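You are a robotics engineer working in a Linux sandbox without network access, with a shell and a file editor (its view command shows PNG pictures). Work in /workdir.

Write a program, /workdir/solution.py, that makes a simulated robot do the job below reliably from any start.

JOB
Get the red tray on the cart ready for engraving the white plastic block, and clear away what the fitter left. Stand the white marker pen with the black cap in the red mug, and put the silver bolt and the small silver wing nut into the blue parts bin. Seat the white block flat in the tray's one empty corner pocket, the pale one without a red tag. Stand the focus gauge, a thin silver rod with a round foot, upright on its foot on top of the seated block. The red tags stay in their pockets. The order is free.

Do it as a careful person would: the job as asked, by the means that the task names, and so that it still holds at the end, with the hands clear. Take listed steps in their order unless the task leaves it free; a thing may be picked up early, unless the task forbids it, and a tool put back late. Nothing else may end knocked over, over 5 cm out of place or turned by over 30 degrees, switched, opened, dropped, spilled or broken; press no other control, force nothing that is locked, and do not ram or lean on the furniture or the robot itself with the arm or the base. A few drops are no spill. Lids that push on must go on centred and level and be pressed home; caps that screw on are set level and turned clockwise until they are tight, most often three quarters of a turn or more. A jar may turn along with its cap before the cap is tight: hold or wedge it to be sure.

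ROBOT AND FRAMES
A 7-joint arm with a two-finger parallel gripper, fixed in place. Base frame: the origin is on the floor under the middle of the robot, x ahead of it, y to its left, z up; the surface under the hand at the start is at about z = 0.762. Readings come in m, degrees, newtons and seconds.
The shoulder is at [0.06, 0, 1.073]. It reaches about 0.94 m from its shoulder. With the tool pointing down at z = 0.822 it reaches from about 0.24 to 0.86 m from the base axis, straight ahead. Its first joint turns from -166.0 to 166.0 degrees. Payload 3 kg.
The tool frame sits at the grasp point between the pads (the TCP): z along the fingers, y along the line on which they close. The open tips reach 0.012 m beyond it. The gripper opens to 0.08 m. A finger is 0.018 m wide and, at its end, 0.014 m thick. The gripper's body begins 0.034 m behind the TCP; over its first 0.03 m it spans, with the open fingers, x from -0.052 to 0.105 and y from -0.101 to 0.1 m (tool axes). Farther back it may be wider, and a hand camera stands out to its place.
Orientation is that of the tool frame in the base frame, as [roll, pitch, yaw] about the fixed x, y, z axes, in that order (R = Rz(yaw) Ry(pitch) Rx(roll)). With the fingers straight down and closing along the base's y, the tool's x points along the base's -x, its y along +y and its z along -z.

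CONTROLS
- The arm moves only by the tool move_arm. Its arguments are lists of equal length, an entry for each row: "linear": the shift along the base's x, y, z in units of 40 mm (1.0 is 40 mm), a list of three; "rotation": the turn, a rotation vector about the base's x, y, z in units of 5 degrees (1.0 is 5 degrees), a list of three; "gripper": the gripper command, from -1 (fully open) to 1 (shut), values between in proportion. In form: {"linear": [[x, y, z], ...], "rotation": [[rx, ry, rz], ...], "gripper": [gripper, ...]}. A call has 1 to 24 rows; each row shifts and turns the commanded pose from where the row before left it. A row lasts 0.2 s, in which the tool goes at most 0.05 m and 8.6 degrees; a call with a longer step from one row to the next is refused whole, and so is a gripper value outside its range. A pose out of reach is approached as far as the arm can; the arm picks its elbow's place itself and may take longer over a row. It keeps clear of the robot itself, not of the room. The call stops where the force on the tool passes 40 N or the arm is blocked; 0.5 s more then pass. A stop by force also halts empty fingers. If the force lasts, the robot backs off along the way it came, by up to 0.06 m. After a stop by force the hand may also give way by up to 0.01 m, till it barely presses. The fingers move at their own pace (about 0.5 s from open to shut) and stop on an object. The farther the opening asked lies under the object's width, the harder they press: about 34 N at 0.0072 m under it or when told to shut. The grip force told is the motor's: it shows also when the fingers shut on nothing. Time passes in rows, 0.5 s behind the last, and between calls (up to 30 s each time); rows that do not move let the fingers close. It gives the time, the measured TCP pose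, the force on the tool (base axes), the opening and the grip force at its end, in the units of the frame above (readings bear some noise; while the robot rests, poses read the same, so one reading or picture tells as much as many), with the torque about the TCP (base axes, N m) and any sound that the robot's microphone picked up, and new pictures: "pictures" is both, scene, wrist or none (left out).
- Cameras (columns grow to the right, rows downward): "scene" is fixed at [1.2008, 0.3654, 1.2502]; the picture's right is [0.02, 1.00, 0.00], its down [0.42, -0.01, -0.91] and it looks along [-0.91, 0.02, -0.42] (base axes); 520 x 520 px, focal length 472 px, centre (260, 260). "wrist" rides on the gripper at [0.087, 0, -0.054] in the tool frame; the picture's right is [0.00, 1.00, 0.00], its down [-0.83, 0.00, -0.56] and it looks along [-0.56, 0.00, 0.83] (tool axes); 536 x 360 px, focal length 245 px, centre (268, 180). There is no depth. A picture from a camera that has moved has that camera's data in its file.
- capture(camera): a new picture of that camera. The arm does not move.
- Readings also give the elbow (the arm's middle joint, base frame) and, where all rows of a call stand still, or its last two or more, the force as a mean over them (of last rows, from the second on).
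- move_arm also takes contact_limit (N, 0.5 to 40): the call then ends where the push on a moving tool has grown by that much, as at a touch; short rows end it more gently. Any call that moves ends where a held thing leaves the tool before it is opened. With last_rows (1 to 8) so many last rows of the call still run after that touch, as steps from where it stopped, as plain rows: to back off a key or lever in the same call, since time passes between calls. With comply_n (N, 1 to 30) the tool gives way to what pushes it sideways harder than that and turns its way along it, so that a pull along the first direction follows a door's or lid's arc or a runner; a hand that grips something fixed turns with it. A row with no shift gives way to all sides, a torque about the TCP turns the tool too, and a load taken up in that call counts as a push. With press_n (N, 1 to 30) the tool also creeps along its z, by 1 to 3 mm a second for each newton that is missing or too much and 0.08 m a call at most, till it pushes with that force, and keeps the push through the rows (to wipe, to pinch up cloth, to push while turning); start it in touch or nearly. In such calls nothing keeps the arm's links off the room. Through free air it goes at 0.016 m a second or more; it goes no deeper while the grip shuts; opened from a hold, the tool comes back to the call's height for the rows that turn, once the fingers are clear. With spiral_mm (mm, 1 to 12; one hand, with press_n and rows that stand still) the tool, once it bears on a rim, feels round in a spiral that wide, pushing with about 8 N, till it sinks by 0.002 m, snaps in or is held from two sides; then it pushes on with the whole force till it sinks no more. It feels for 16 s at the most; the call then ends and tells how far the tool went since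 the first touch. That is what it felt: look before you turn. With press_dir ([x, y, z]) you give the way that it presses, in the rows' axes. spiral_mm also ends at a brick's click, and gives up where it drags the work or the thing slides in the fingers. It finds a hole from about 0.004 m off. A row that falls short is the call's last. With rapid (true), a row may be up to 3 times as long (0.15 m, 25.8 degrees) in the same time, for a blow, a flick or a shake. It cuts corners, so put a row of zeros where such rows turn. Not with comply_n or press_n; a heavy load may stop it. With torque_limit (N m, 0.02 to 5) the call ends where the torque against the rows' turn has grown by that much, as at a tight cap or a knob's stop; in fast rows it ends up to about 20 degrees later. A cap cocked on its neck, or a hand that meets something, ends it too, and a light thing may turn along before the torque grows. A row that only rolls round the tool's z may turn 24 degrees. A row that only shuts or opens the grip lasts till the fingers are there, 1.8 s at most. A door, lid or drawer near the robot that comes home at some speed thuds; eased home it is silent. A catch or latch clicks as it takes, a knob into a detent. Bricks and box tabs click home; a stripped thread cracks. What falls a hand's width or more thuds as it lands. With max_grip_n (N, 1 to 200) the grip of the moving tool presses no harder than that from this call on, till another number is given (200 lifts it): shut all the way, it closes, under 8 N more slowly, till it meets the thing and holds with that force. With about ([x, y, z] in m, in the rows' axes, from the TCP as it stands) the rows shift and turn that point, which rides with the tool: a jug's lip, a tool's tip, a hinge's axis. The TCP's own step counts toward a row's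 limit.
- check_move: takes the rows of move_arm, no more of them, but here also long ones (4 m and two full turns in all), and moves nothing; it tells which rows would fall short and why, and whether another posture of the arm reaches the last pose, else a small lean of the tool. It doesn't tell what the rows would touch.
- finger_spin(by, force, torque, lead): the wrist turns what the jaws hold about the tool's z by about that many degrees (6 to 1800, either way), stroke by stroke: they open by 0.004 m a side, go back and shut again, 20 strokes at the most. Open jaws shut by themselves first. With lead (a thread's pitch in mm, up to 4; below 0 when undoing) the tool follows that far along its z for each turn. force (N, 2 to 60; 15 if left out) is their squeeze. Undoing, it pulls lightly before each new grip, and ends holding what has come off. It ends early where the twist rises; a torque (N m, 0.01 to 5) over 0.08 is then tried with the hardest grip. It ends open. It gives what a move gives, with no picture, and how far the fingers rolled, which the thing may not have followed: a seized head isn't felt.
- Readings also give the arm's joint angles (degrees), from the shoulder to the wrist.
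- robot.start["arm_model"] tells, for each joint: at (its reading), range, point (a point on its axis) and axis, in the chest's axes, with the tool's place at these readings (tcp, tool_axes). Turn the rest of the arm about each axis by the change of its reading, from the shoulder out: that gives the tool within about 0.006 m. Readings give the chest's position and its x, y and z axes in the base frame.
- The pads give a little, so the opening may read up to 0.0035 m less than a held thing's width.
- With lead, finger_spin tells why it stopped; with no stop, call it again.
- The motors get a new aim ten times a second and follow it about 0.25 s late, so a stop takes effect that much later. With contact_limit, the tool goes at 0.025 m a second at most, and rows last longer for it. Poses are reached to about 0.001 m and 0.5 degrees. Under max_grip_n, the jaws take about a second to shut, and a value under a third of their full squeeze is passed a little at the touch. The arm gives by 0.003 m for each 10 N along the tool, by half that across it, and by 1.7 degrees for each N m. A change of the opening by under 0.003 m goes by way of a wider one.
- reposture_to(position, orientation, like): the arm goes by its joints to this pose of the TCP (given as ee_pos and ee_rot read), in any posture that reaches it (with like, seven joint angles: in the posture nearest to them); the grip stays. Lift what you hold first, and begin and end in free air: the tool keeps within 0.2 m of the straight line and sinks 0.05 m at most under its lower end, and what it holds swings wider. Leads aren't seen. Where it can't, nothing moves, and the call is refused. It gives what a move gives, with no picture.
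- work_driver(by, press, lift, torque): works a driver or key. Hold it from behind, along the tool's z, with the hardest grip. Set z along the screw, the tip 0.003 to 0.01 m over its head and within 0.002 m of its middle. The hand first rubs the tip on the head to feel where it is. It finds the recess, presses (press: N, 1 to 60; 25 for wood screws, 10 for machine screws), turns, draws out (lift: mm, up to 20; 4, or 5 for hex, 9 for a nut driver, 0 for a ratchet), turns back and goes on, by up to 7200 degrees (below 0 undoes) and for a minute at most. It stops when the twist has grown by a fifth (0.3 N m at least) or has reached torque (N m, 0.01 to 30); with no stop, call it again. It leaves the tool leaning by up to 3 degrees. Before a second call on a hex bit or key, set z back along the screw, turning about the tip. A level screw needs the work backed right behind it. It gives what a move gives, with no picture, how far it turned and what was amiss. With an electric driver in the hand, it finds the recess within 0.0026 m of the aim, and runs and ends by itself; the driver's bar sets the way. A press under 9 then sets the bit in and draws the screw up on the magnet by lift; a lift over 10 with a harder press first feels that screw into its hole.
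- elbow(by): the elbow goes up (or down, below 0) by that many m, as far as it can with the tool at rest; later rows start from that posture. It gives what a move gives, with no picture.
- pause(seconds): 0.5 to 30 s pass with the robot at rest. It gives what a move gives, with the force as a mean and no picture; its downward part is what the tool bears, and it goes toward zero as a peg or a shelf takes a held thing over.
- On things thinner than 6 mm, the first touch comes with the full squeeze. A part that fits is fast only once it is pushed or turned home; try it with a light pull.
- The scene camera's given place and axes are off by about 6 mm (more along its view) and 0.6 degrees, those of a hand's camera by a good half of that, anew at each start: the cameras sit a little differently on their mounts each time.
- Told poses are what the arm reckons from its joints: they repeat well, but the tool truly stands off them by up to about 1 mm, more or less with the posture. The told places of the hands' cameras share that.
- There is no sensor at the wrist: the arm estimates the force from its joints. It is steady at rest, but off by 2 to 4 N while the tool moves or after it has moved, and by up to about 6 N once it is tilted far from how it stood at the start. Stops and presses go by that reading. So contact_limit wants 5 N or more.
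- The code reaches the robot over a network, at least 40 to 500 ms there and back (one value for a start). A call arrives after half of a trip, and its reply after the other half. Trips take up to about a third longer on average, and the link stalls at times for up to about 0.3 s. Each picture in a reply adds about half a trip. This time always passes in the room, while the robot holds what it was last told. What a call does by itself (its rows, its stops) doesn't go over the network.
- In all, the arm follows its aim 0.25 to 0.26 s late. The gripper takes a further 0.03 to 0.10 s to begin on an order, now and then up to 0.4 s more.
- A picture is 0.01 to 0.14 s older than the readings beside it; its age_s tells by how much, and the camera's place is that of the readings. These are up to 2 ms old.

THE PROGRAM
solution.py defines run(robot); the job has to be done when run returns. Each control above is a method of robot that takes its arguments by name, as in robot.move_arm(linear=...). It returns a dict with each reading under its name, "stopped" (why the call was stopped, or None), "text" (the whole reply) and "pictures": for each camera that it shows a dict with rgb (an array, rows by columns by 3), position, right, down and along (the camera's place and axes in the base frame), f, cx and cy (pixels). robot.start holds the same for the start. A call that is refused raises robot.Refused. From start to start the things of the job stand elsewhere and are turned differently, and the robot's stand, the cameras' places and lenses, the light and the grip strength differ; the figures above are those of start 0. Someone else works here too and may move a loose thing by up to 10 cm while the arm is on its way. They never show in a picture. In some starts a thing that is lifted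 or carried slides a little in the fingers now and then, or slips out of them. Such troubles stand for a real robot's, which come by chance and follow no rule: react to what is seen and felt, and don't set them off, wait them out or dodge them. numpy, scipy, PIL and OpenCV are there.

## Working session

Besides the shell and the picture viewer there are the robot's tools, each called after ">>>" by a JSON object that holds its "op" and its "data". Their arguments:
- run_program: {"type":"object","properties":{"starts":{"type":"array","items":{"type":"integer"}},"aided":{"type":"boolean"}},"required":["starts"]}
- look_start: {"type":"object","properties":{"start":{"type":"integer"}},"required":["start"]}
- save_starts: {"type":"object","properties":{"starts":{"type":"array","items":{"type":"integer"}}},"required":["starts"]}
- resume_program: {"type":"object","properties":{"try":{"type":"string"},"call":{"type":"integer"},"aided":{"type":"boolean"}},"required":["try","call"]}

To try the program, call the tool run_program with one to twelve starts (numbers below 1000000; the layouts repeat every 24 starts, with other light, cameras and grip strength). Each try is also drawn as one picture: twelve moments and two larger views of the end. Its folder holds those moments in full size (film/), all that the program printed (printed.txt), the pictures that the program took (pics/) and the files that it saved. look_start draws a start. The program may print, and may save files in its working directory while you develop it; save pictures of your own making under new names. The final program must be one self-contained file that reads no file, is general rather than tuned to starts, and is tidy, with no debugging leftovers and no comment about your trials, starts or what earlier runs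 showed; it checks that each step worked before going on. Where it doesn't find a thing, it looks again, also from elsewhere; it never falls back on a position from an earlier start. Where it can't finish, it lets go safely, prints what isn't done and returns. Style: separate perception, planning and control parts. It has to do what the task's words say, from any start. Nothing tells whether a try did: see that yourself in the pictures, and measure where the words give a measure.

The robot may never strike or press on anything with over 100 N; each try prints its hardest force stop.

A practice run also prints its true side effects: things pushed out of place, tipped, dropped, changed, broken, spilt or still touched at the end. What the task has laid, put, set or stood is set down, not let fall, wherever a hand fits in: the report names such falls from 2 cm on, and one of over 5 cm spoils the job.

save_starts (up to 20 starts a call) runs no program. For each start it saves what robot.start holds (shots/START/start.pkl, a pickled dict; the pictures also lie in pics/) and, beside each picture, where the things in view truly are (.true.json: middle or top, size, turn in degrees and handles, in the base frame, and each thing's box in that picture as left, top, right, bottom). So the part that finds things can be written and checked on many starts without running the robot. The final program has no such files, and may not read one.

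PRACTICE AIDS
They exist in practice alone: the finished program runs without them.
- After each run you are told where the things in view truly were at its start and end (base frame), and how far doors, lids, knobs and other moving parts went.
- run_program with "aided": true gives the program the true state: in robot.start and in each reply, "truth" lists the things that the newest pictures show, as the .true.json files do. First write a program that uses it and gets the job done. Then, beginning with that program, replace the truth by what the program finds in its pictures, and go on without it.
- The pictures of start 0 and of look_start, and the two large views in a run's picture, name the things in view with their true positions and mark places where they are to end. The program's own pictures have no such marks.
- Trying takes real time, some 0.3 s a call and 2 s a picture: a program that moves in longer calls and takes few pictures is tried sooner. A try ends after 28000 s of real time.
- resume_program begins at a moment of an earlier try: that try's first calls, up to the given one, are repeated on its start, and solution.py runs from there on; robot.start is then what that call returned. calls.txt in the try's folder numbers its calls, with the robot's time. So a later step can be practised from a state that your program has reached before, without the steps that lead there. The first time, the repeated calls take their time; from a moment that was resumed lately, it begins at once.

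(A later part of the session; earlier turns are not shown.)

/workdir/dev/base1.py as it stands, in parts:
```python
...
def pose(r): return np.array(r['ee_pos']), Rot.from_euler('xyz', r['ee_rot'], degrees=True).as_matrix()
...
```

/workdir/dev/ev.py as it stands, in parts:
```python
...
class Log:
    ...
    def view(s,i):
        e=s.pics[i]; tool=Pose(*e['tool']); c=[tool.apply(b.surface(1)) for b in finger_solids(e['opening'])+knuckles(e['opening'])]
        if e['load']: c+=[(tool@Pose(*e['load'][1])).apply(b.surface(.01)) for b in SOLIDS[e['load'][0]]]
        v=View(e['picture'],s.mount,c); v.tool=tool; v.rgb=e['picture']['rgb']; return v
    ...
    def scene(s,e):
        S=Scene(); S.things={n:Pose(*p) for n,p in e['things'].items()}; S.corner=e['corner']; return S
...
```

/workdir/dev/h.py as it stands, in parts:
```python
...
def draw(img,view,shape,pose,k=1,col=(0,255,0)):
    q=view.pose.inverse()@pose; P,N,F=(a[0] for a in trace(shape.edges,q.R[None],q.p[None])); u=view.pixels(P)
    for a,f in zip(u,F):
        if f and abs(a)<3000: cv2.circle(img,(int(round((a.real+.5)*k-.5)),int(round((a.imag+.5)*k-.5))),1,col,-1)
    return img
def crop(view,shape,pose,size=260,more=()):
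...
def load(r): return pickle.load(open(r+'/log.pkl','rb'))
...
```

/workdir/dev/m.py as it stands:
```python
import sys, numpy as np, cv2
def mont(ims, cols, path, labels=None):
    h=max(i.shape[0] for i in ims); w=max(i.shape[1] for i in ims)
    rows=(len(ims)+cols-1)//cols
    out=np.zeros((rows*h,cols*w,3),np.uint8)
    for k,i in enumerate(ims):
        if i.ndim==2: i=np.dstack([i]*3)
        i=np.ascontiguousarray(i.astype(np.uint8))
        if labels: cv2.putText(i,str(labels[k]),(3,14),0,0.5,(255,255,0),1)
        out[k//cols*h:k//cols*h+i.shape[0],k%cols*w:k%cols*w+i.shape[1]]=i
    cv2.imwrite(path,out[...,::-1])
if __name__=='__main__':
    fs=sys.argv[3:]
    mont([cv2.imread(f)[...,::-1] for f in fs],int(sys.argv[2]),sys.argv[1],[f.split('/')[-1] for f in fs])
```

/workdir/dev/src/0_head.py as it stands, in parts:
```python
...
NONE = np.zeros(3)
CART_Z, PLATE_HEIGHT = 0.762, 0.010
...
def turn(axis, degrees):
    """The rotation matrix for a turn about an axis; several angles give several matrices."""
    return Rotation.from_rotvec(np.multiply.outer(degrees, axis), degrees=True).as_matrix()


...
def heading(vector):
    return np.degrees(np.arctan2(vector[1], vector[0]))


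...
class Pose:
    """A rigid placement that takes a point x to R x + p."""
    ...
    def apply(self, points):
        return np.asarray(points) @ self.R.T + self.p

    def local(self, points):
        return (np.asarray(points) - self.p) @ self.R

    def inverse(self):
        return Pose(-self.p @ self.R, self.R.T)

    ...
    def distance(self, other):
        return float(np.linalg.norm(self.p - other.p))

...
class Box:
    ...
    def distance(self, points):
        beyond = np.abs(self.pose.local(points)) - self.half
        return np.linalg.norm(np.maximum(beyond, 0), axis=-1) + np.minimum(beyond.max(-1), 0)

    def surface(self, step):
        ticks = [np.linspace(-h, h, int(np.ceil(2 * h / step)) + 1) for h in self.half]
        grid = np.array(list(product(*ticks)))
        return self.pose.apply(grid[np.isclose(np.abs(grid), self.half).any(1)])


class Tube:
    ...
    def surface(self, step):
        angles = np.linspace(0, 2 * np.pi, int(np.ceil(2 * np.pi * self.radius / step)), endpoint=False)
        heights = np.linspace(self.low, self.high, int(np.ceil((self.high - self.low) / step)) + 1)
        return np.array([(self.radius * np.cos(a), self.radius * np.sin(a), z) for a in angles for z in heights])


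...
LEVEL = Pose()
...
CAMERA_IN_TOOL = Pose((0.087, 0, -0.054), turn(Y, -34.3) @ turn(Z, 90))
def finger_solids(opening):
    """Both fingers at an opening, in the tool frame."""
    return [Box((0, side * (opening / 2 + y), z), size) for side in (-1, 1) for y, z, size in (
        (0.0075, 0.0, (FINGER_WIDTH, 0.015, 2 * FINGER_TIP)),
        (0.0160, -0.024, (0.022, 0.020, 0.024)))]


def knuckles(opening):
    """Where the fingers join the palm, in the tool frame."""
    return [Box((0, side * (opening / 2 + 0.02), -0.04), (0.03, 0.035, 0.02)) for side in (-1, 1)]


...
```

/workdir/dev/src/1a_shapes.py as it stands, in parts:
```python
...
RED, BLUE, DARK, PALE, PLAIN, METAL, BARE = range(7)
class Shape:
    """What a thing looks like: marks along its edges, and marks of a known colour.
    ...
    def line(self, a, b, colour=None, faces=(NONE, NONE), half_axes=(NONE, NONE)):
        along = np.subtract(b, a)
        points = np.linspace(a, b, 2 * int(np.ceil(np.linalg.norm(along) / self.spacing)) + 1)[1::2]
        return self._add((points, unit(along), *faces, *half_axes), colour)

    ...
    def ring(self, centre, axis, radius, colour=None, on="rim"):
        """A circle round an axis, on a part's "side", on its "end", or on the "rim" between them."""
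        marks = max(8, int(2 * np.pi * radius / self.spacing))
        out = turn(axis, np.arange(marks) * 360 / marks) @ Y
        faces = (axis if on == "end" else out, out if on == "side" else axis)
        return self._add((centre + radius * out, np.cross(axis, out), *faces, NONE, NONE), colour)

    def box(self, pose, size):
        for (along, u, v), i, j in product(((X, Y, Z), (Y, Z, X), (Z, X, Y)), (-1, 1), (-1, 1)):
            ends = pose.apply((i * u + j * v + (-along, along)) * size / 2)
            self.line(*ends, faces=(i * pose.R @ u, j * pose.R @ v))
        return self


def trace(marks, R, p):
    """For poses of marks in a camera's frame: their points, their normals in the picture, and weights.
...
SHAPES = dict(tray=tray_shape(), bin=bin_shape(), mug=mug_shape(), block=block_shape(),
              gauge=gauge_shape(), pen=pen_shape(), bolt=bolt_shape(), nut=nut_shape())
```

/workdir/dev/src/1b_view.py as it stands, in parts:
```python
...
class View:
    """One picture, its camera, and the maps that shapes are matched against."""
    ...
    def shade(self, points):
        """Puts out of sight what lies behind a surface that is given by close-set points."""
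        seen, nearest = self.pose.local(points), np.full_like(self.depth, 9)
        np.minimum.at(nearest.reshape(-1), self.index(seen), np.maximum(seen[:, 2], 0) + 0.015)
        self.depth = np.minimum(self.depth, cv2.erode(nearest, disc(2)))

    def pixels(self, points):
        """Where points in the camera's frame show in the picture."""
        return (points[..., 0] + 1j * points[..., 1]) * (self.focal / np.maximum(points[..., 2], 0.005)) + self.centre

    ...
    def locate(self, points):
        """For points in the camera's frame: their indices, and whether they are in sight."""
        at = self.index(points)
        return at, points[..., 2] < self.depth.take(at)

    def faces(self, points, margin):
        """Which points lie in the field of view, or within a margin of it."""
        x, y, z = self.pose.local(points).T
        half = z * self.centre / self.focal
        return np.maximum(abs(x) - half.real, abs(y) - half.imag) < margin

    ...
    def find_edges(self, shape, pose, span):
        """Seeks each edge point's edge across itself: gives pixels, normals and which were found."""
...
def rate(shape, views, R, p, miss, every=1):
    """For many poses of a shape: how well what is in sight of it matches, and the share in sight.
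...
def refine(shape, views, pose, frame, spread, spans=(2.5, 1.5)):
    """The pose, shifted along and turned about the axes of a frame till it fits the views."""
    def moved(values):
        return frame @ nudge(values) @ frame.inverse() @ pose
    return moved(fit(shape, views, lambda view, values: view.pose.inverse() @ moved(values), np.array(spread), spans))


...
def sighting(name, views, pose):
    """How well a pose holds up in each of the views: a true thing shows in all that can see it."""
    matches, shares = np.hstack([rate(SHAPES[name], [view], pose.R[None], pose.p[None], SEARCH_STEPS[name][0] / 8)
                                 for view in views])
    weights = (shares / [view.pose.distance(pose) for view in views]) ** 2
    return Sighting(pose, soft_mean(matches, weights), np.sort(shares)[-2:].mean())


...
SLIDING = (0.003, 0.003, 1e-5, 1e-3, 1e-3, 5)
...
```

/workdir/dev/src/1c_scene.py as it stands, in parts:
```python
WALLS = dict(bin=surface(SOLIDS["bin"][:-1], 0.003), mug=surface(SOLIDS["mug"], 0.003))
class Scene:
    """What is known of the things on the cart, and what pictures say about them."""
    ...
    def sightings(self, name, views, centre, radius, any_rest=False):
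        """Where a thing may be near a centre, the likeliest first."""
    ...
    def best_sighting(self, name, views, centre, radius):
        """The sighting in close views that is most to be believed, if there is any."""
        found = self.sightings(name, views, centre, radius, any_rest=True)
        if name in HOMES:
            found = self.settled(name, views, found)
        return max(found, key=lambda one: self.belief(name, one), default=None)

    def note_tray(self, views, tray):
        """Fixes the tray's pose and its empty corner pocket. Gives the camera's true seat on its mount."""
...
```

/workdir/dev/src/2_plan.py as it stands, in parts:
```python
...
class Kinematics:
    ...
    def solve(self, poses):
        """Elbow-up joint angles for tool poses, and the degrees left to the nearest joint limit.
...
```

View /workdir/dev/a.png

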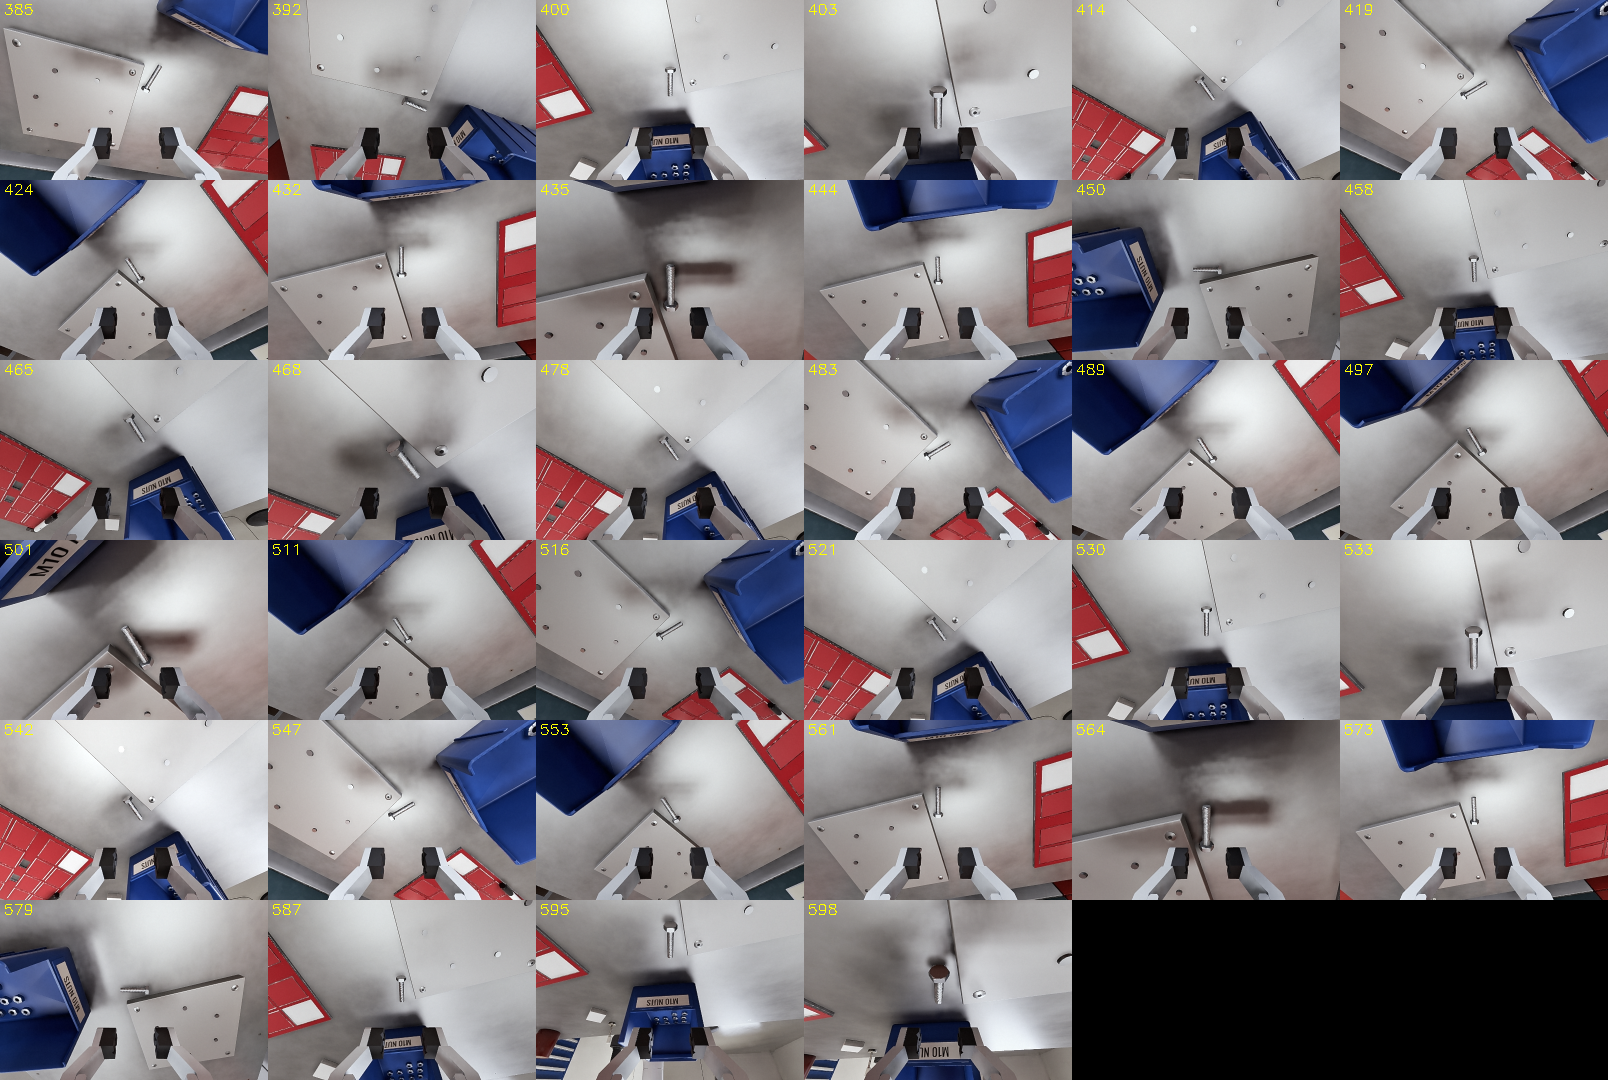

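```bash
cd /workdir/runs; for d in 01[5-8]_*; do echo -n "${d#0}:$(grep -o 'the [a-z]* slipped' $d/printed.txt | awk '{printf "%s,",$2}') "; done; echo; cd ../dev; cat > t.py <<'EOF'
from ev import *
# top-down mosaics of the cart in the tray's frame, at the plate's height
ims=[]
for r in ('017_start24','017_start52','016_start45','017_start53'):
    L=Log(r); e=[e for e in L.events if e['kind']=='inspect'][0]; S=L.scene(e); T=S.things['tray']
    if S.corner[0]<0: T=T@Pose(NONE,turn(Z,180))
    xs,ys=np.meshgrid(np.arange(-.35,1.0,.002),np.arange(.35,-.7,-.002))
    P=T.apply(np.dstack([xs,ys,0*xs+.010])); best=np.zeros(xs.shape); out=np.zeros(xs.shape+(3,),'u1')
    for i in range(len(L.pics)):
        if L.pics[i]['load'] or i>28: continue
        v=L.view(i); q=v.pose.local(P); at,ok=v.locate(q); ok&=q[...,2]>.05; w=ok*(v.pose.p[2]-.77)/np.linalg.norm(q,axis=-1)**3
        m=w>best; best[m]=w[m]; out[m]=np.asarray(v.rgb).reshape(-1,3)[at[m]]
    ims.append(out); print(r,S.corner,T.p.round(3),round(heading(T.R[:,0]),1))
mont(ims,2,'a.png')
EOF
python t.py
```

```text
15_start26: 15_start30: 15_start31:nut,nut, 15_start32: 15_start33: 15_start34: 15_start35:bolt, 15_start36: 16_start38: 16_start39: 16_start40: 16_start41: 16_start44: 16_start45: 16_start47:bolt,bolt, 16_start48: 16_start59: 16_start70: 17_start24:block, 17_start49:bolt, 17_start50:nut, 17_start51: 17_start52: 17_start53: 17_start54: 17_start55: 17_start56:block, 17_start57: 17_start58: 17_start60:bolt,nut,gauge, 18_start120:nut, 18_start121: 18_start122:bolt, 18_start123:bolt,nut, 18_start124:gauge,gauge, 18_start125:bolt,bolt,gauge, 18_start126:block, 18_start127:bolt,bolt, 18_start128:bolt,bolt, 18_start129:gauge, 18_start130:gauge, 18_start131: 
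017_start24 (np.float64(-0.124), np.float64(0.094)) [0.509 0.596 0.762] -41.5
017_start52 (np.float64(-0.124), np.float64(0.094)) [0.732 0.061 0.762] -86.4
016_start45 (np.float64(-0.124), np.float64(0.094)) [0.732 0.112 0.762] -86.5
017_start53 (np.float64(-0.124), np.float64(0.094)) [0.509 0.596 0.762] -41.4
```

View /workdir/dev/a.png

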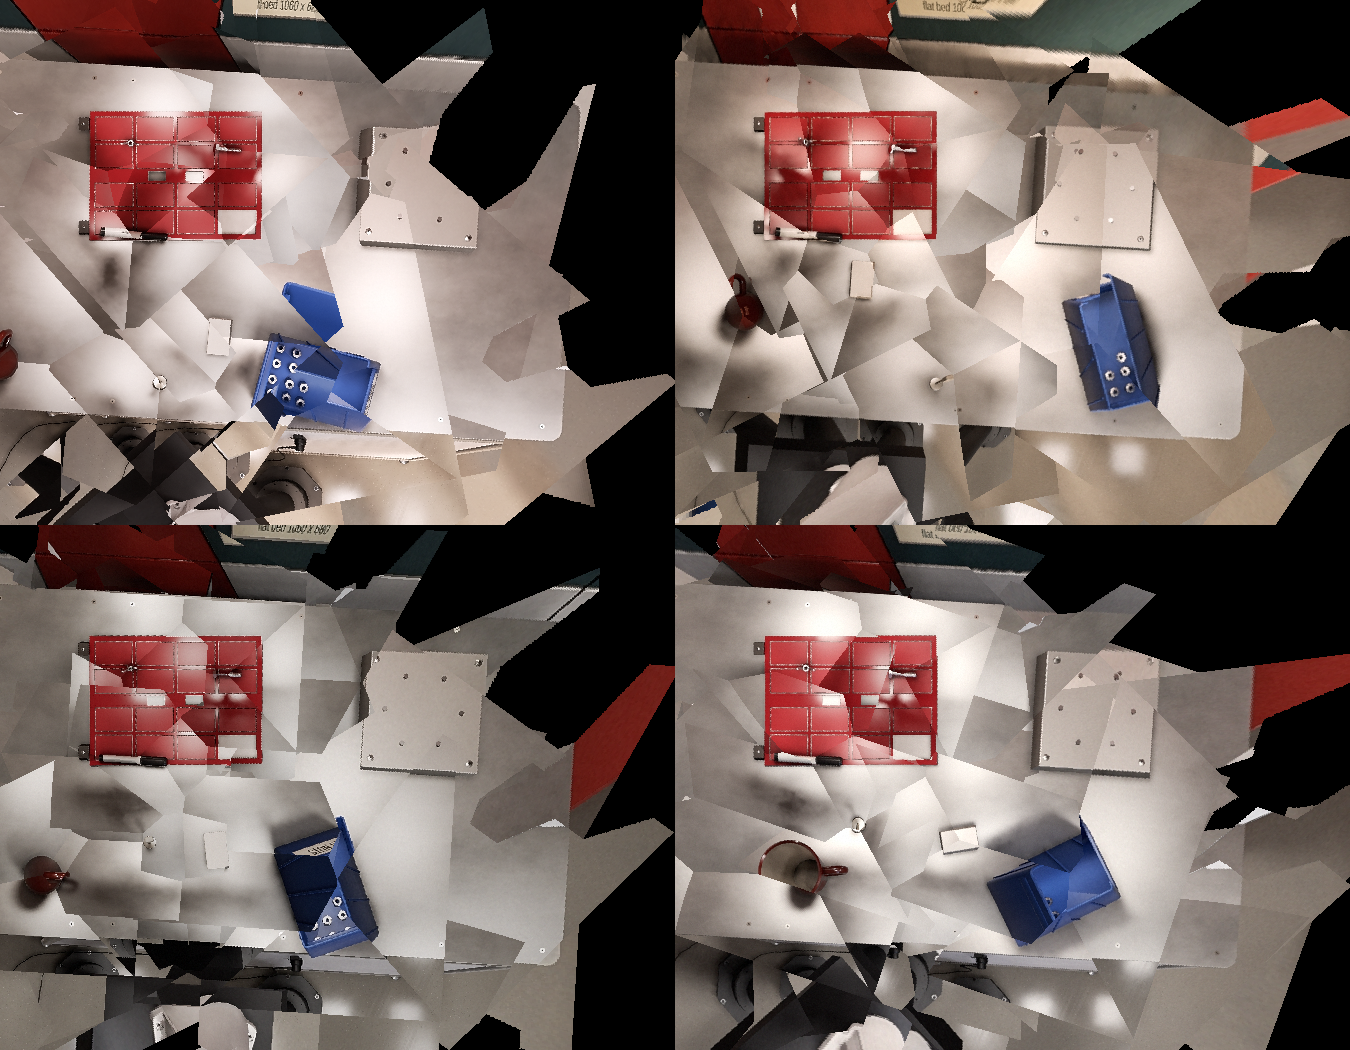

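```bash
cd /workdir/dev; export OMP_NUM_THREADS=1 OPENBLAS_NUM_THREADS=1; cat > t.py <<'EOF'
from ev import *
def plate(a=.232,b=.232,hh=.010,sx=.098,sr=.006,hr=.0625,r=.005):
    s=Shape(0.012).box(Pose(hh/2*Z),(a,b,hh))
    for x,y in product((-sx,sx),repeat=2): s.ring(np.array((x,y,hh)),Z,sr)
    for k in range(0,360,60): s.ring(turn(Z,k)@(hr,0,hh),Z,r)
    return s
C=[]
for r in ('017_start24','017_start52','016_start45','017_start53','017_start50','016_start47','015_start35','017_start60','017_start49'):
    L=Log(r); e=[e for e in L.events if e['kind']=='inspect'][0]; S=L.scene(e); T=S.things['tray']
    if S.corner[0]<0: T=T@Pose(NONE,turn(Z,180))
    P=T@Pose((.492,-.024,0),turn(Z,-3.5))
    V=[L.view(i) for i in range(len(L.pics)) if not L.pics[i]['load'] and Pose(L.pics[i]['picture']['position']).distance(P)<.5][:25]
    for v in V: v.shade(Pose(*L.events[-1]['things']['bin']).apply(WALLS['bin']))
    V=[v for v in V if rate(plate(),[v],P.R[None],P.p[None],.003)[1][0]>.4]
    P=refine(plate(),V,P,Pose(P.p),(.01,.01,1e-5,1e-3,1e-3,5),(9,5,2.5,1.5)); C.append([V,P]); q=T.inverse()@P
    print(r,len(V),q.p.round(4),round(heading(q.R[:,0]),2))
par=dict(a=.232,b=.232,hh=.010,sx=.098,sr=.006,hr=.0625,r=.005); steps=dict(a=.001,b=.001,hh=.001,sx=.0005,sr=.0005,hr=.0005,r=.0005)
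def val(p):
    s=plate(**p); return np.mean([rate(s,[v],P.R[None],P.p[None],.0005)[0][0] for V,P in C for v in V])
import h
def plate2(**p): return plate(**p).line(NONE,.05*X,PLAIN)
plate_=plate
def val(p):
    s=plate_(**p).line(NONE,.05*X,PLAIN); return np.mean([rate(s,[v],P.R[None],P.p[None],.0005)[0][0] for V,P in C for v in V])
for k in range(3):
    best=val(par)
    for key,st in steps.items():
        for sg in(1,-1):
            while True:
                p=dict(par); p[key]=round(p[key]+sg*st,5); v=val(p)
                if v>best+.0005: best,par=v,p
                else: break
    for c in C: c[1]=refine(plate(**par),c[0],c[1],Pose(c[1].p),SLIDING)
    print(best,par)
ims=[draw(np.array(v.rgb).copy(),v,plate(**par),P) for V,P in C for v in sorted(V,key=lambda v:v.pose.distance(P))[:1]]
mont(ims,3,'a.png')
EOF
sed -i 's/^    return s$/    return s.line(NONE,.05*X,PLAIN)/' t.py; timeout 570 python t.py
```

```text
Traceback (most recent call last):
  File "/workdir/dev/t.py", line 15, in <module>
    P=refine(plate(),V,P,Pose(P.p),(.01,.01,1e-5,1e-3,1e-3,5),(9,5,2.5,1.5)); C.append([V,P]); q=T.inverse()@P
  File "/workdir/dev/src/1b_view.py", line 210, in refine
    return moved(fit(shape, views, lambda view, values: view.pose.inverse() @ moved(values), np.array(spread), spans))
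                 ~~~^^^^^^^^^^^^^^^^^^^^^^^^^^^^^^^^^^^^^^^^^^^^^^^^^^^^^^^^^^^^^^^^^^^^^^^^^^^^^^^^^^^^^^^^^^^^^^^^^
  File "/workdir/dev/src/1b_view.py", line 197, in fit
    misses = np.hstack(misses)
ValueError: need at least one array to concatenate
```

View /workdir/dev/a.png

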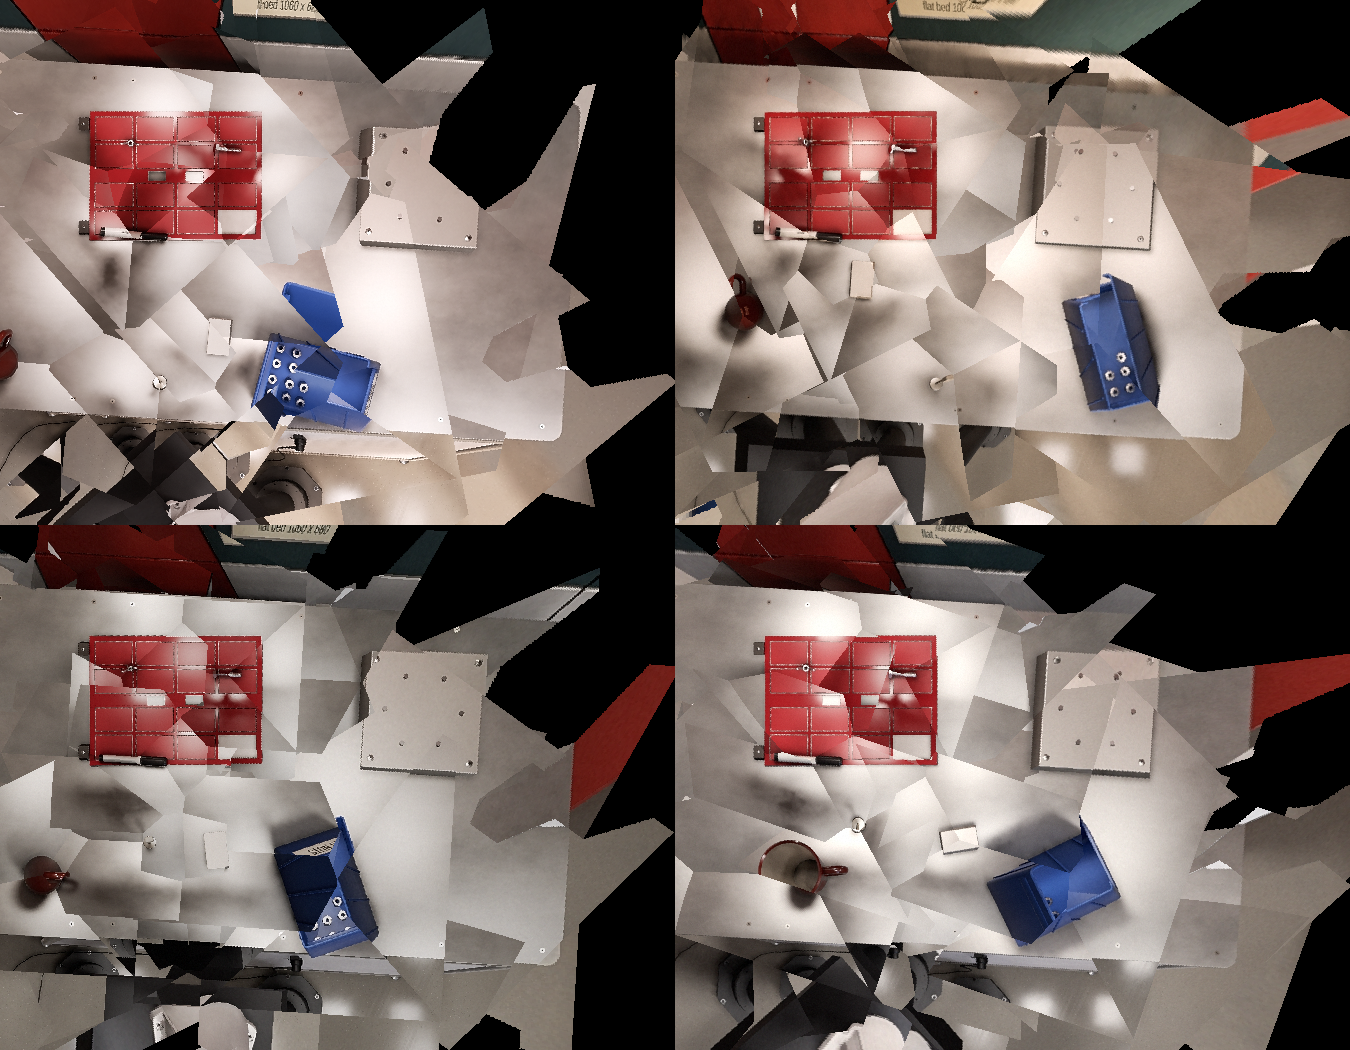

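```bash
cd /workdir/dev; export OMP_NUM_THREADS=1 OPENBLAS_NUM_THREADS=1; sed -i "s/and Pose(L.pics\[i\]\['picture'\]\['position'\]).distance(P)<.5\]\[:25\]/and Pose(L.pics[i]['picture']['position']).distance(P)<.6][:45]/; s/\[1\]\[0\]>.4\]/[1][0]>.3]\n    if not V: continue/" t.py; timeout 570 python t.py
```

```text
017_start24 4 [ 0.4929 -0.0243  0.    ] -3.14
017_start52 11 [ 0.492  -0.0228  0.    ] -3.78
016_start45 5 [ 0.4941 -0.0223  0.    ] -3.96
017_start53 15 [ 0.494  -0.0188  0.    ] -3.52
017_start50 18 [ 0.4941 -0.0264  0.    ] -3.57
016_start47 6 [ 0.4927 -0.0222  0.    ] -4.35
015_start35 5 [ 0.4924 -0.0252  0.    ] -3.37
017_start60 13 [ 0.4939 -0.0229  0.    ] -3.47
017_start49 14 [ 0.4937 -0.0218  0.    ] -3.37
0.2979958393713907 {'a': 0.232, 'b': 0.234, 'hh': 0.015, 'sx': 0.0995, 'sr': 0.006, 'hr': 0.0635, 'r': 0.005}
0.3758573106956216 {'a': 0.232, 'b': 0.233, 'hh': 0.015, 'sx': 0.0985, 'sr': 0.006, 'hr': 0.0655, 'r': 0.005}
0.38940091759362155 {'a': 0.232, 'b': 0.233, 'hh': 0.016, 'sx': 0.098, 'sr': 0.006, 'hr': 0.067, 'r': 0.005}
```

View /workdir/dev/a.png

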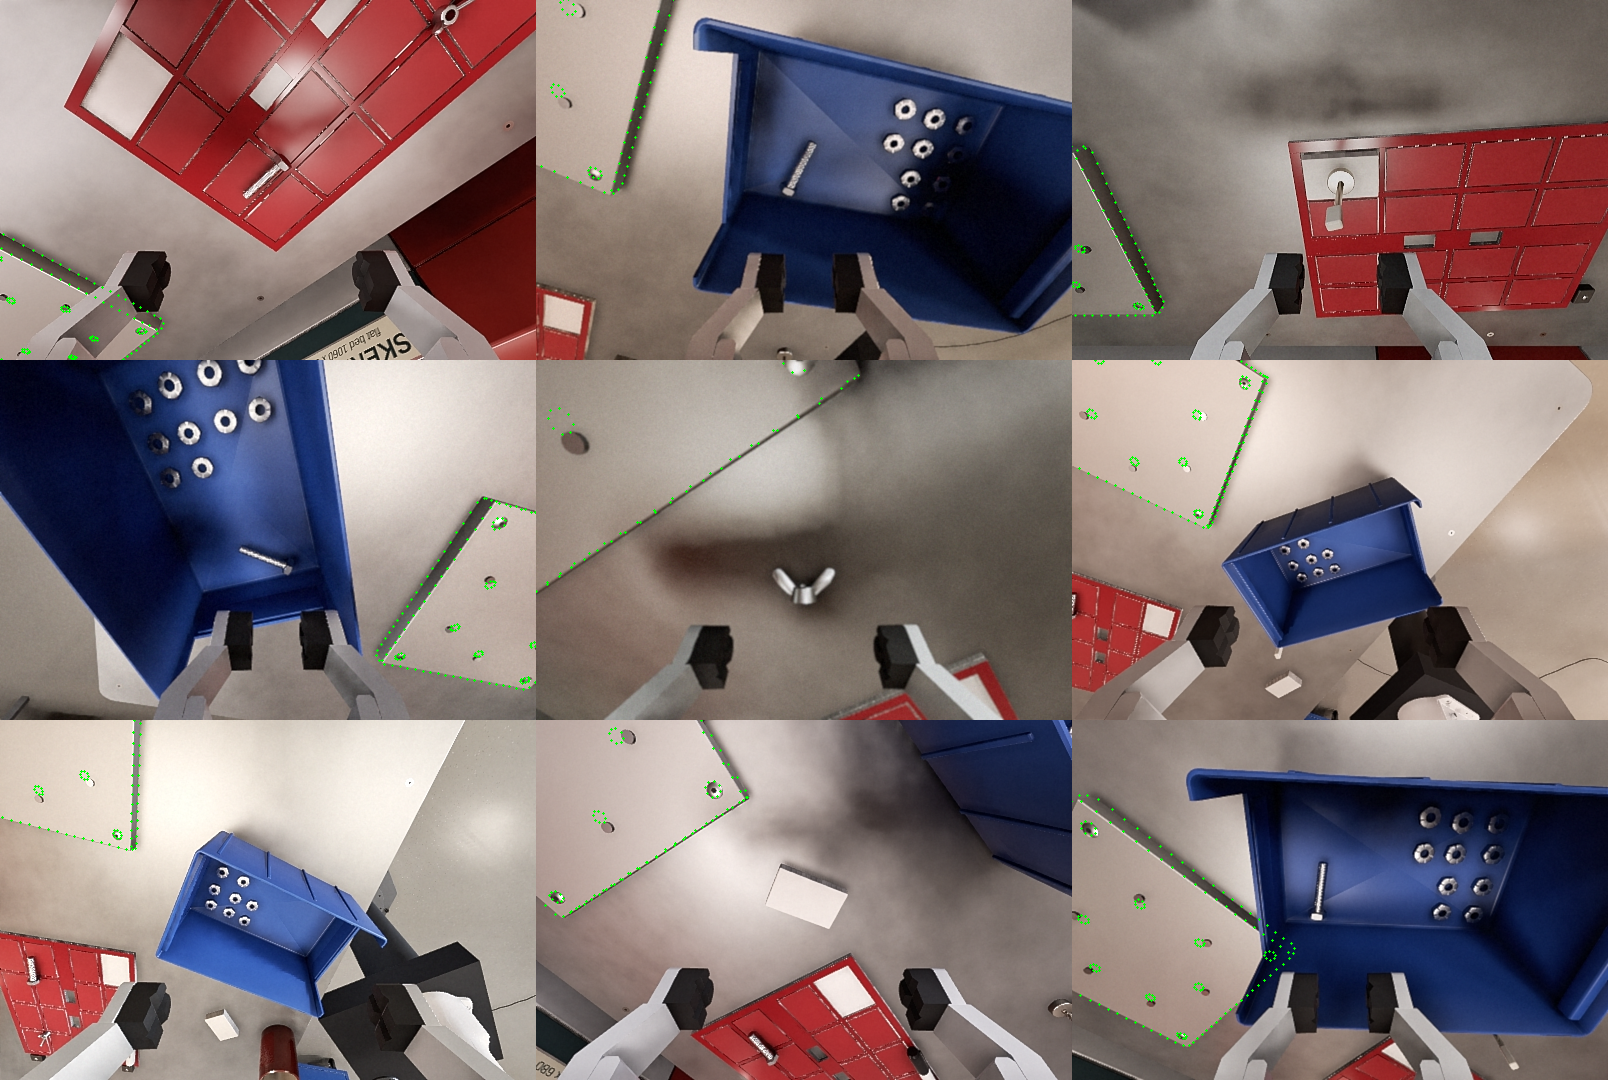

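```bash
cd /workdir/dev; export OMP_NUM_THREADS=1 OPENBLAS_NUM_THREADS=1; cat > t.py <<'EOF'
from ev import *
def plate(a,b,hh,sx,sr,hr,r):
    s=Shape(0.012).box(Pose(hh/2*Z),(a,b,hh))
    for x,y in product((-sx,sx),repeat=2): s.ring(np.array((x,y,hh)),Z,sr)
    for k in range(0,360,60): s.ring(turn(Z,k)@(hr,0,hh),Z,r)
    return s.line(NONE,.05*X,PLAIN)
par=np.array([.23,.23,.018,.097,.006,.073,.005])
C=[]
for r in ('017_start52','017_start53','017_start50','017_start60','017_start49','014_start46','016_start47','015_start31'):
    L=Log(r); e=[e for e in L.events if e['kind']=='inspect'][0]; S=L.scene(e); T=S.things['tray']
    if S.corner[0]<0: T=T@Pose(NONE,turn(Z,180))
    P=T@Pose((.492,-.024,0),turn(Z,-3.5))
    V=[L.view(i) for i in range(len(L.pics)) if not L.pics[i]['load'] and Pose(L.pics[i]['picture']['position']).distance(P)<.5][:50]
    for v in V: v.shade(Pose(*L.events[-1]['things']['bin']).apply(WALLS['bin']))
    V=[v for v in V if rate(plate(*par),[v],P.R[None],P.p[None],.003)[1][0]>.25]
    if len(V)>3: C.append([V,P,T]); print(r,len(V))
N=len(par)
def marks(p,ref):
    s=plate(*p); return s
for span in (6,5,4,3,2.5,2,1.5,1.5):
    rows=[];res=[]
    S0=plate(*par); Ss=[]
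    for k in range(N):
        d=np.zeros(N); d[k]=1e-6; Ss.append(plate(*(par+d)))
    for ci,(V,P,T) in enumerate(C):
        for v in V:
            q=v.pose.inverse()@P; E,Nn,F=v.find_edges(S0,q,span)
            def miss(s,P_): q=v.pose.inverse()@P_; return ((v.pixels(trace(s.edges,q.R[None],q.p[None])[0][0])-E)*Nn.conj()).real[F]
            m=miss(S0,P); J=np.zeros((len(m),N+3*len(C)))
            for k in range(N): J[:,k]=(miss(Ss[k],P)-m)/1e-6 if len(Ss[k].edges)==len(S0.edges) else 0
            for k,dp in enumerate((Pose(1e-6*X),Pose(1e-6*Y),Pose(NONE,turn(Z,1e-4)))): J[:,N+3*ci+k]=(miss(S0,P@dp)-m)/1e-6
            rows.append(J); res.append(m)
    J=np.vstack(rows); m=np.concatenate(res); x=np.zeros(J.shape[1])
    for _ in range(5):
        w=1/(1+((m+J@x)/(.4*span))**2); x=-np.linalg.solve(J.T@(J*w[:,None])+1e2*np.eye(len(x)),J.T@(w*m))
    par+=x[:N]
    for ci,c in enumerate(C): d=x[N+3*ci:N+3*ci+3]; c[1]=c[1]@Pose((d[0],d[1],0),turn(Z,100*d[2]))
    print(span,(par*1000).round(1),len(m),np.median(abs(m+J@x)).round(2))
for V,P,T in C: q=T.inverse()@P; print(q.p.round(4),round(heading(q.R[:,0]),2))
ims=[draw(np.array(v.rgb).copy(),v,plate(*par),P) for V,P,T in C for v in sorted(V,key=lambda v:v.pose.distance(P))[:1]]
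mont(ims[:6],3,'a.png')
EOF
timeout 570 python t.py
```

```text
017_start52 8
017_start53 14
017_start50 16
017_start60 9
017_start49 10
014_start46 34
016_start47 6
015_start31 5
6 [228.8 230.6  16.9  96.7   5.2  74.4   4.9] 8436 0.73
5 [228.7 230.1  17.1  96.8   6.   74.8   4.7] 9173 0.59
4 [228.7 230.   17.1  97.    6.4  74.9   4.6] 9128 0.54
3 [228.7 230.   17.   97.1   6.6  74.9   4.5] 9033 0.51
2.5 [228.7 230.   16.9  97.1   6.7  74.9   4.4] 8914 0.48
2 [228.7 230.   16.8  97.1   6.8  74.9   4.2] 8695 0.45
1.5 [228.8 230.1  16.7  97.2   6.8  75.    4.1] 8362 0.43
1.5 [228.8 230.1  16.6  97.2   6.9  75.    4. ] 8311 0.41
[ 0.4913 -0.0268 -0.    ] -3.61
[ 0.4917 -0.0266  0.    ] -3.63
[ 0.4922 -0.0277  0.    ] -3.64
[ 0.492  -0.0271  0.    ] -3.62
[ 0.4917 -0.0266  0.    ] -3.39
[ 0.4914 -0.0278  0.    ] -3.71
[ 0.492  -0.0264  0.    ] -3.39
[ 0.4918 -0.0274 -0.    ] -3.66
```

```bash
cd /workdir/dev; export OMP_NUM_THREADS=1 OPENBLAS_NUM_THREADS=1; cat > raw.py <<'EOF'
# an unaided run's pictures, replayed through the survey's perception
from h import *
import json
class Raw:
    def __init__(s,r,opening=.08):
        s.r='/workdir/runs/'+r; num=lambda f:int(f.split('/')[-1].split('_')[0])
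        s.files={num(f):f for f in sorted(glob.glob(s.r+'/pics/*_wrist.png'),key=num)}; s.nums=list(s.files)[1:]; s.mount=LEVEL
        s.S=Scene(); s.over=[s.view(n) for n in s.nums[:5]]; s.tv=[s.view(n) for n in s.nums[5:9]]
        c=np.mean([v.pose.p for v in s.tv],0); f=s.S.sightings('tray',s.tv,c,.3)[0]; s.mount=s.S.note_tray(s.tv+s.over,f.pose)
    def view(s,n,opening=.08):
        f=s.files[n]; p=json.load(open(f[:-3]+'json')); p['rgb']=cv2.imread(f)[...,::-1].copy()
        cam=Pose(p['position'],np.column_stack([p['right'],p['down'],p['along']])); tool=cam@CAMERA_IN_TOOL.inverse()
        v=View(p,s.mount,[tool.apply(b.surface(1)) for b in finger_solids(opening)+knuckles(opening)]); v.rgb=p['rgb']; v.tool=tool; return v
EOF
cat > t.py <<'EOF'
from raw import *
for r,T in (('018_start123',dict(bin=(.559,.095),mug=(.23,.334),block=(.504,.286),gauge=(.347,.214))),('018_start127',dict(bin=(.508,.173),mug=(.058,.493),block=(.36,.35),gauge=(.303,.292)))):
    R=Raw(r); S=R.S; t=S.things['tray'].p; az=heading(t-(.06,0,0)); mid=np.array((.06,0,CART_Z))+.45*turn(Z,az)[:,0]
    print(r,R.nums[:70])
    for n in T:
        F=S.sightings(n,R.over,mid,.5); print(n,[(round(f.score,2),round(np.hypot(*(f.pose.p[:2]-T[n]))*1000)) for f in F])
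        if n!='gauge': S.things[n]=F[0].pose
    for k in range(9,66,3):
        V=[R.view(n) for n in R.nums[k:k+3]]; g=np.array((*T['gauge'],CART_Z))
        if sum(v.faces(g[None],0)[0] for v in V)>=2:
            f=S.best_sighting('gauge',V,g,.02); print('  ',R.nums[k],f and (round(f.score,2),round(f.match,2),round(f.share,2),round(np.hypot(*(f.pose.p-g)[:2])*1000)),[round(v.pose.distance(Pose(g)),2) for v in V])
EOF
timeout 570 python t.py
```

```text
018_start123 [7, 12, 18, 24, 30, 37, 43, 52, 58, 66, 72, 78, 86, 95, 101, 108, 115, 122, 129, 137, 143, 149, 155, 162, 168, 176, 182, 187, 193, 199, 205, 210, 216, 221, 227, 232, 238, 243, 249, 256, 261, 267, 272, 280, 285, 290, 298, 305, 310, 315, 321, 326, 332, 339, 344, 350, 358, 363, 369, 376, 382, 387, 393, 402, 406, 416, 427, 433, 439, 445]
bin [(np.float64(0.54), 2), (np.float64(0.36), 5), (np.float64(0.23), 44), (np.float64(0.19), 53)]
mug [(np.float64(0.26), 18), (np.float64(0.18), 18), (np.float64(0.17), 17), (np.float64(0.16), 17)]
block [(np.float64(0.55), 1), (np.float64(0.44), 239), (np.float64(0.43), 236), (np.float64(0.37), 160)]
gauge [(np.float64(0.29), 2), (np.float64(0.24), 357), (np.float64(0.23), 434), (np.float64(0.21), 437)]
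   66 (np.float64(0.41), np.float64(0.41), np.float64(1.0), 2) [0.56, 0.48, 0.37]
   86 (np.float64(0.48), np.float64(0.48), np.float64(1.0), 2) [0.43, 0.4, 0.31]
   108 (np.float64(0.5), np.float64(0.5), np.float64(0.98), 2) [0.35, 0.26, 0.27]
   129 (np.float64(0.34), np.float64(0.54), np.float64(0.47), 6) [0.47, 0.51, 0.39]
   221 (np.float64(0.41), np.float64(0.49), np.float64(0.75), 3) [0.32, 0.26, 0.37]
   290 (np.float64(0.49), np.float64(0.49), np.float64(1.0), 3) [0.42, 0.34, 0.25]
   326 (np.float64(0.51), np.float64(0.51), np.float64(1.0), 1) [0.27, 0.23, 0.29]
   344 (np.float64(0.5), np.float64(0.5), np.float64(1.0), 0) [0.26, 0.26, 0.26]
018_start127 [7, 11, 16, 22, 28, 36, 42, 48, 55, 65, 72, 79, 87, 94, 102, 108, 114, 120, 127, 134, 140, 146, 153, 160, 167, 173, 180, 185, 191, 196, 205, 208, 223, 229, 236, 243, 250, 256, 262, 268, 273, 279, 284, 289, 296, 302, 308, 314, 319, 324, 329, 335, 340, 345, 351, 356, 361, 368, 374, 380, 385, 392, 400, 403, 414, 419, 424, 432, 435, 444]
bin [(np.float64(0.65), 2), (np.float64(0.5), 2), (np.float64(0.37), 39), (np.float64(0.26), 61)]
mug [(np.float64(0.37), 18), (np.float64(0.24), 18), (np.float64(0.21), 18), (np.float64(0.21), 18)]
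block [(np.float64(0.73), 1), (np.float64(0.73), 1), (np.float64(0.51), 394), (np.float64(0.46), 389)]
gauge [(np.float64(0.46), 1), (np.float64(0.45), 1), (np.float64(0.45), 1), (np.float64(0.38), 1)]
   65 (np.float64(0.49), np.float64(0.49), np.float64(1.0), 1) [0.38, 0.43, 0.55]
   87 (np.float64(0.38), np.float64(0.59), np.float64(0.5), 2) [0.34, 0.48, 0.51]
   108 (np.float64(0.51), np.float64(0.51), np.float64(1.0), 1) [0.3, 0.26, 0.23]
   146 (np.float64(0.57), np.float64(0.57), np.float64(1.0), 1) [0.26, 0.26, 0.26]
   229 (np.float64(0.57), np.float64(0.57), np.float64(1.0), 1) [0.26, 0.26, 0.25]
   250 (np.float64(0.3), np.float64(0.44), np.float64(0.54), 1) [0.31, 0.22, 0.34]
   268 (np.float64(0.27), np.float64(0.48), np.float64(0.37), 5) [0.32, 0.45, 0.41]
   302 (np.float64(0.44), np.float64(0.47), np.float64(0.9), 1) [0.22, 0.33, 0.32]
   319 (np.float64(0.34), np.float64(0.49), np.float64(0.56), 4) [0.28, 0.39, 0.4]
   351 (np.float64(0.15), np.float64(0.3), np.float64(0.29), 6) [0.5, 0.55, 0.51]
```

```bash
cd /workdir/dev; export OMP_NUM_THREADS=1 OPENBLAS_NUM_THREADS=1; cat > t.py <<'EOF'
from raw import *
r,T='018_start123',dict(bin=(.559,.095),mug=(.23,.334),block=(.504,.286),gauge=(.347,.214))
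R=Raw(r); S=R.S; t=S.things['tray'].p; az=heading(t-(.06,0,0)); mid=np.array((.06,0,CART_Z))+.45*turn(Z,az)[:,0]
for n in ('bin','mug'): S.things[n]=S.sightings(n,R.over,mid,.5)[0].pose
ims=[];lab=[]
for k in range(9,57,3):
    V=[R.view(n) for n in R.nums[k:k+3]]; g=np.array((*T['block'],CART_Z))
    aim=np.mean([v.pose.p+v.pose.R[:,2]*(CART_Z-v.pose.p[2])/v.pose.R[2,2] for v in V],0)
    f=S.best_sighting('block',V,g,.02); print('  ',R.nums[k],aim.round(2),f and (f'{f.score:.2f} {f.match:.2f} {f.share:.2f}',round(np.hypot(*(f.pose.p-g)[:2])*1000)))
    if np.hypot(*(aim-g)[:2])<.06:
        for v in V: ims.append(crop(v,SHAPES['block'],f.pose,260)); lab.append(f"{R.nums[k]} {sighting('block',[v],f.pose).match:.2f}")
mont(ims,6,'a.png',lab)
EOF
timeout 570 python t.py
```

```text
   66 [0.56 0.09 0.76] ('0.64 0.71 0.86', 0)
   86 [0.24 0.35 0.76] ('0.71 0.71 1.00', 1)
   108 [0.5  0.28 0.76] ('0.70 0.70 1.00', 0)
   129 [0.37 0.56 0.76] ('0.39 0.56 0.56', 3)
   149 [0.47 0.55 0.76] ('0.42 0.68 0.45', 1)
   168 [0.4  0.6  0.76] None
   187 [0.53 0.61 0.76] ('0.44 0.68 0.50', 3)
   205 [0.51 0.59 0.76] ('0.40 0.65 0.44', 3)
   221 [0.39 0.44 0.76] ('0.72 0.72 1.00', 1)
   238 [0.64 0.45 0.76] ('0.67 0.67 1.00', 1)
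   256 [0.6  0.59 0.76] ('0.17 0.32 0.31', 6)
   272 [0.34 0.69 0.76] ('0.28 0.55 0.29', 6)
   290 [0.52 0.3  0.76] ('0.62 0.62 1.00', 0)
   310 [0.22 0.53 0.76] ('0.20 0.49 0.17', 8)
   326 [0.28 0.29 0.76] ('0.52 0.64 0.73', 1)
   344 [0.35 0.21 0.76] ('0.72 0.72 1.00', 0)
```

View /workdir/dev/a.png

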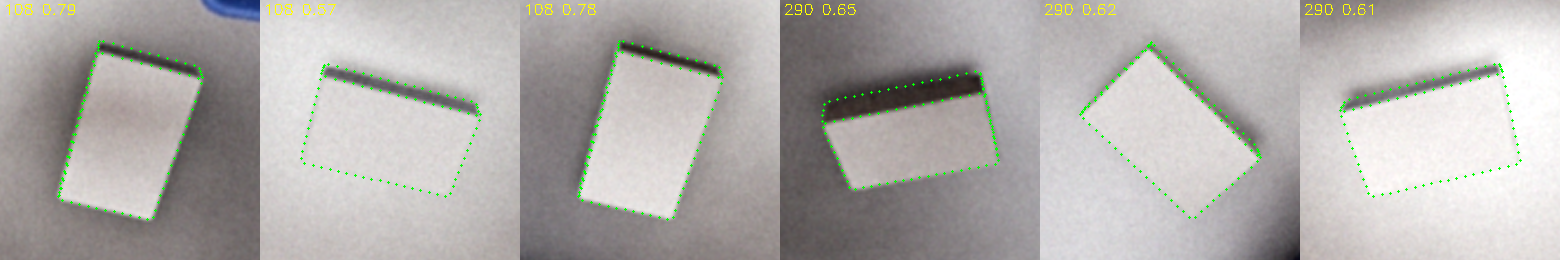

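```bash
cd /workdir/dev; export OMP_NUM_THREADS=1 OPENBLAS_NUM_THREADS=1; cat > t.py <<'EOF'
from raw import *
r='018_start123'
R=Raw(r); S=R.S; t=S.things['tray'].p; az=heading(t-(.06,0,0)); mid=np.array((.06,0,CART_Z))+.45*turn(Z,az)[:,0]
for n in ('bin','mug'): S.things[n]=S.sightings(n,R.over,mid,.5)[0].pose
g=np.array((.367,.562,.778))
print([(round(f.score,2),(f.pose.p-g).round(3)) for f in S.sightings('pen',R.tv,t,.24)])
ims=[];lab=[]
for k in range(18,57,3):
    V=[R.view(n) for n in R.nums[k:k+3]]
    aim=np.mean([v.pose.p+v.pose.R[:,2]*(CART_Z-v.pose.p[2])/v.pose.R[2,2] for v in V],0)
    if np.hypot(*(aim-g)[:2])>.2: continue
    f=S.best_sighting('pen',V,aim,.13); f2=S.best_sighting('pen',V,g,.02); print('  ',R.nums[k],aim.round(2),[f and (f'{f.score:.2f} {f.match:.2f} {f.share:.2f}',(f.pose.p-g).round(3),round(heading(f.pose.R[:,0]))) for f in(f,f2)])
    if np.hypot(*(aim-g)[:2])<.11:
        for v in V:
            ims.append(crop(v,SHAPES['pen'],f2.pose,260)); lab.append(f"{R.nums[k]} {sighting('pen',[v],f2.pose).match:.2f}")
mont(ims,6,'a.png',lab)
EOF
timeout 570 python t.py
```

```text
[(np.float64(0.63), array([ 0.001, -0.   ,  0.   ])), (np.float64(0.29), array([-0.012,  0.014,  0.   ])), (np.float64(0.26), array([ 0.013, -0.012,  0.   ])), (np.float64(0.25), array([-0.029,  0.03 ,  0.   ]))]
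   129 [0.37 0.56 0.76] [('0.65 0.65 1.00', array([ 0.001,  0.   , -0.   ]), -45), ('0.65 0.65 1.00', array([ 0.001,  0.   , -0.   ]), -45)]
   149 [0.47 0.55 0.76] [('0.64 0.64 1.00', array([0.001, 0.   , 0.   ]), -45), ('0.62 0.62 1.00', array([ 0.001,  0.   , -0.   ]), -45)]
   168 [0.4  0.6  0.76] [('0.60 0.60 1.00', array([ 0.002, -0.   ,  0.   ]), -45), ('0.60 0.60 1.00', array([ 0.002, -0.   ,  0.   ]), -45)]
   187 [0.53 0.61 0.76] [('0.08 0.08 1.00', array([ 0.069, -0.056,  0.009]), 146), ('0.56 0.62 0.87', array([0.001, 0.   , 0.   ]), -45)]
   205 [0.51 0.59 0.76] [('0.25 0.25 1.00', array([ 0.01 , -0.009,  0.   ]), -44), ('0.53 0.53 1.00', array([0.001, 0.   , 0.   ]), -44)]
   221 [0.39 0.44 0.76] [('0.52 0.56 0.89', array([ 0.001,  0.   , -0.   ]), -45), ('0.52 0.56 0.89', array([ 0.001,  0.   , -0.   ]), -45)]
   272 [0.34 0.69 0.76] [('0.44 0.46 0.91', array([0.002, 0.   , 0.001]), -45), ('0.50 0.53 0.91', array([ 0.002, -0.   ,  0.   ]), -45)]
   310 [0.22 0.53 0.76] [('0.21 0.21 1.00', array([-0.016,  0.005,  0.01 ]), -49), ('0.53 0.53 1.00', array([ 0.002,  0.001, -0.   ]), -45)]
```

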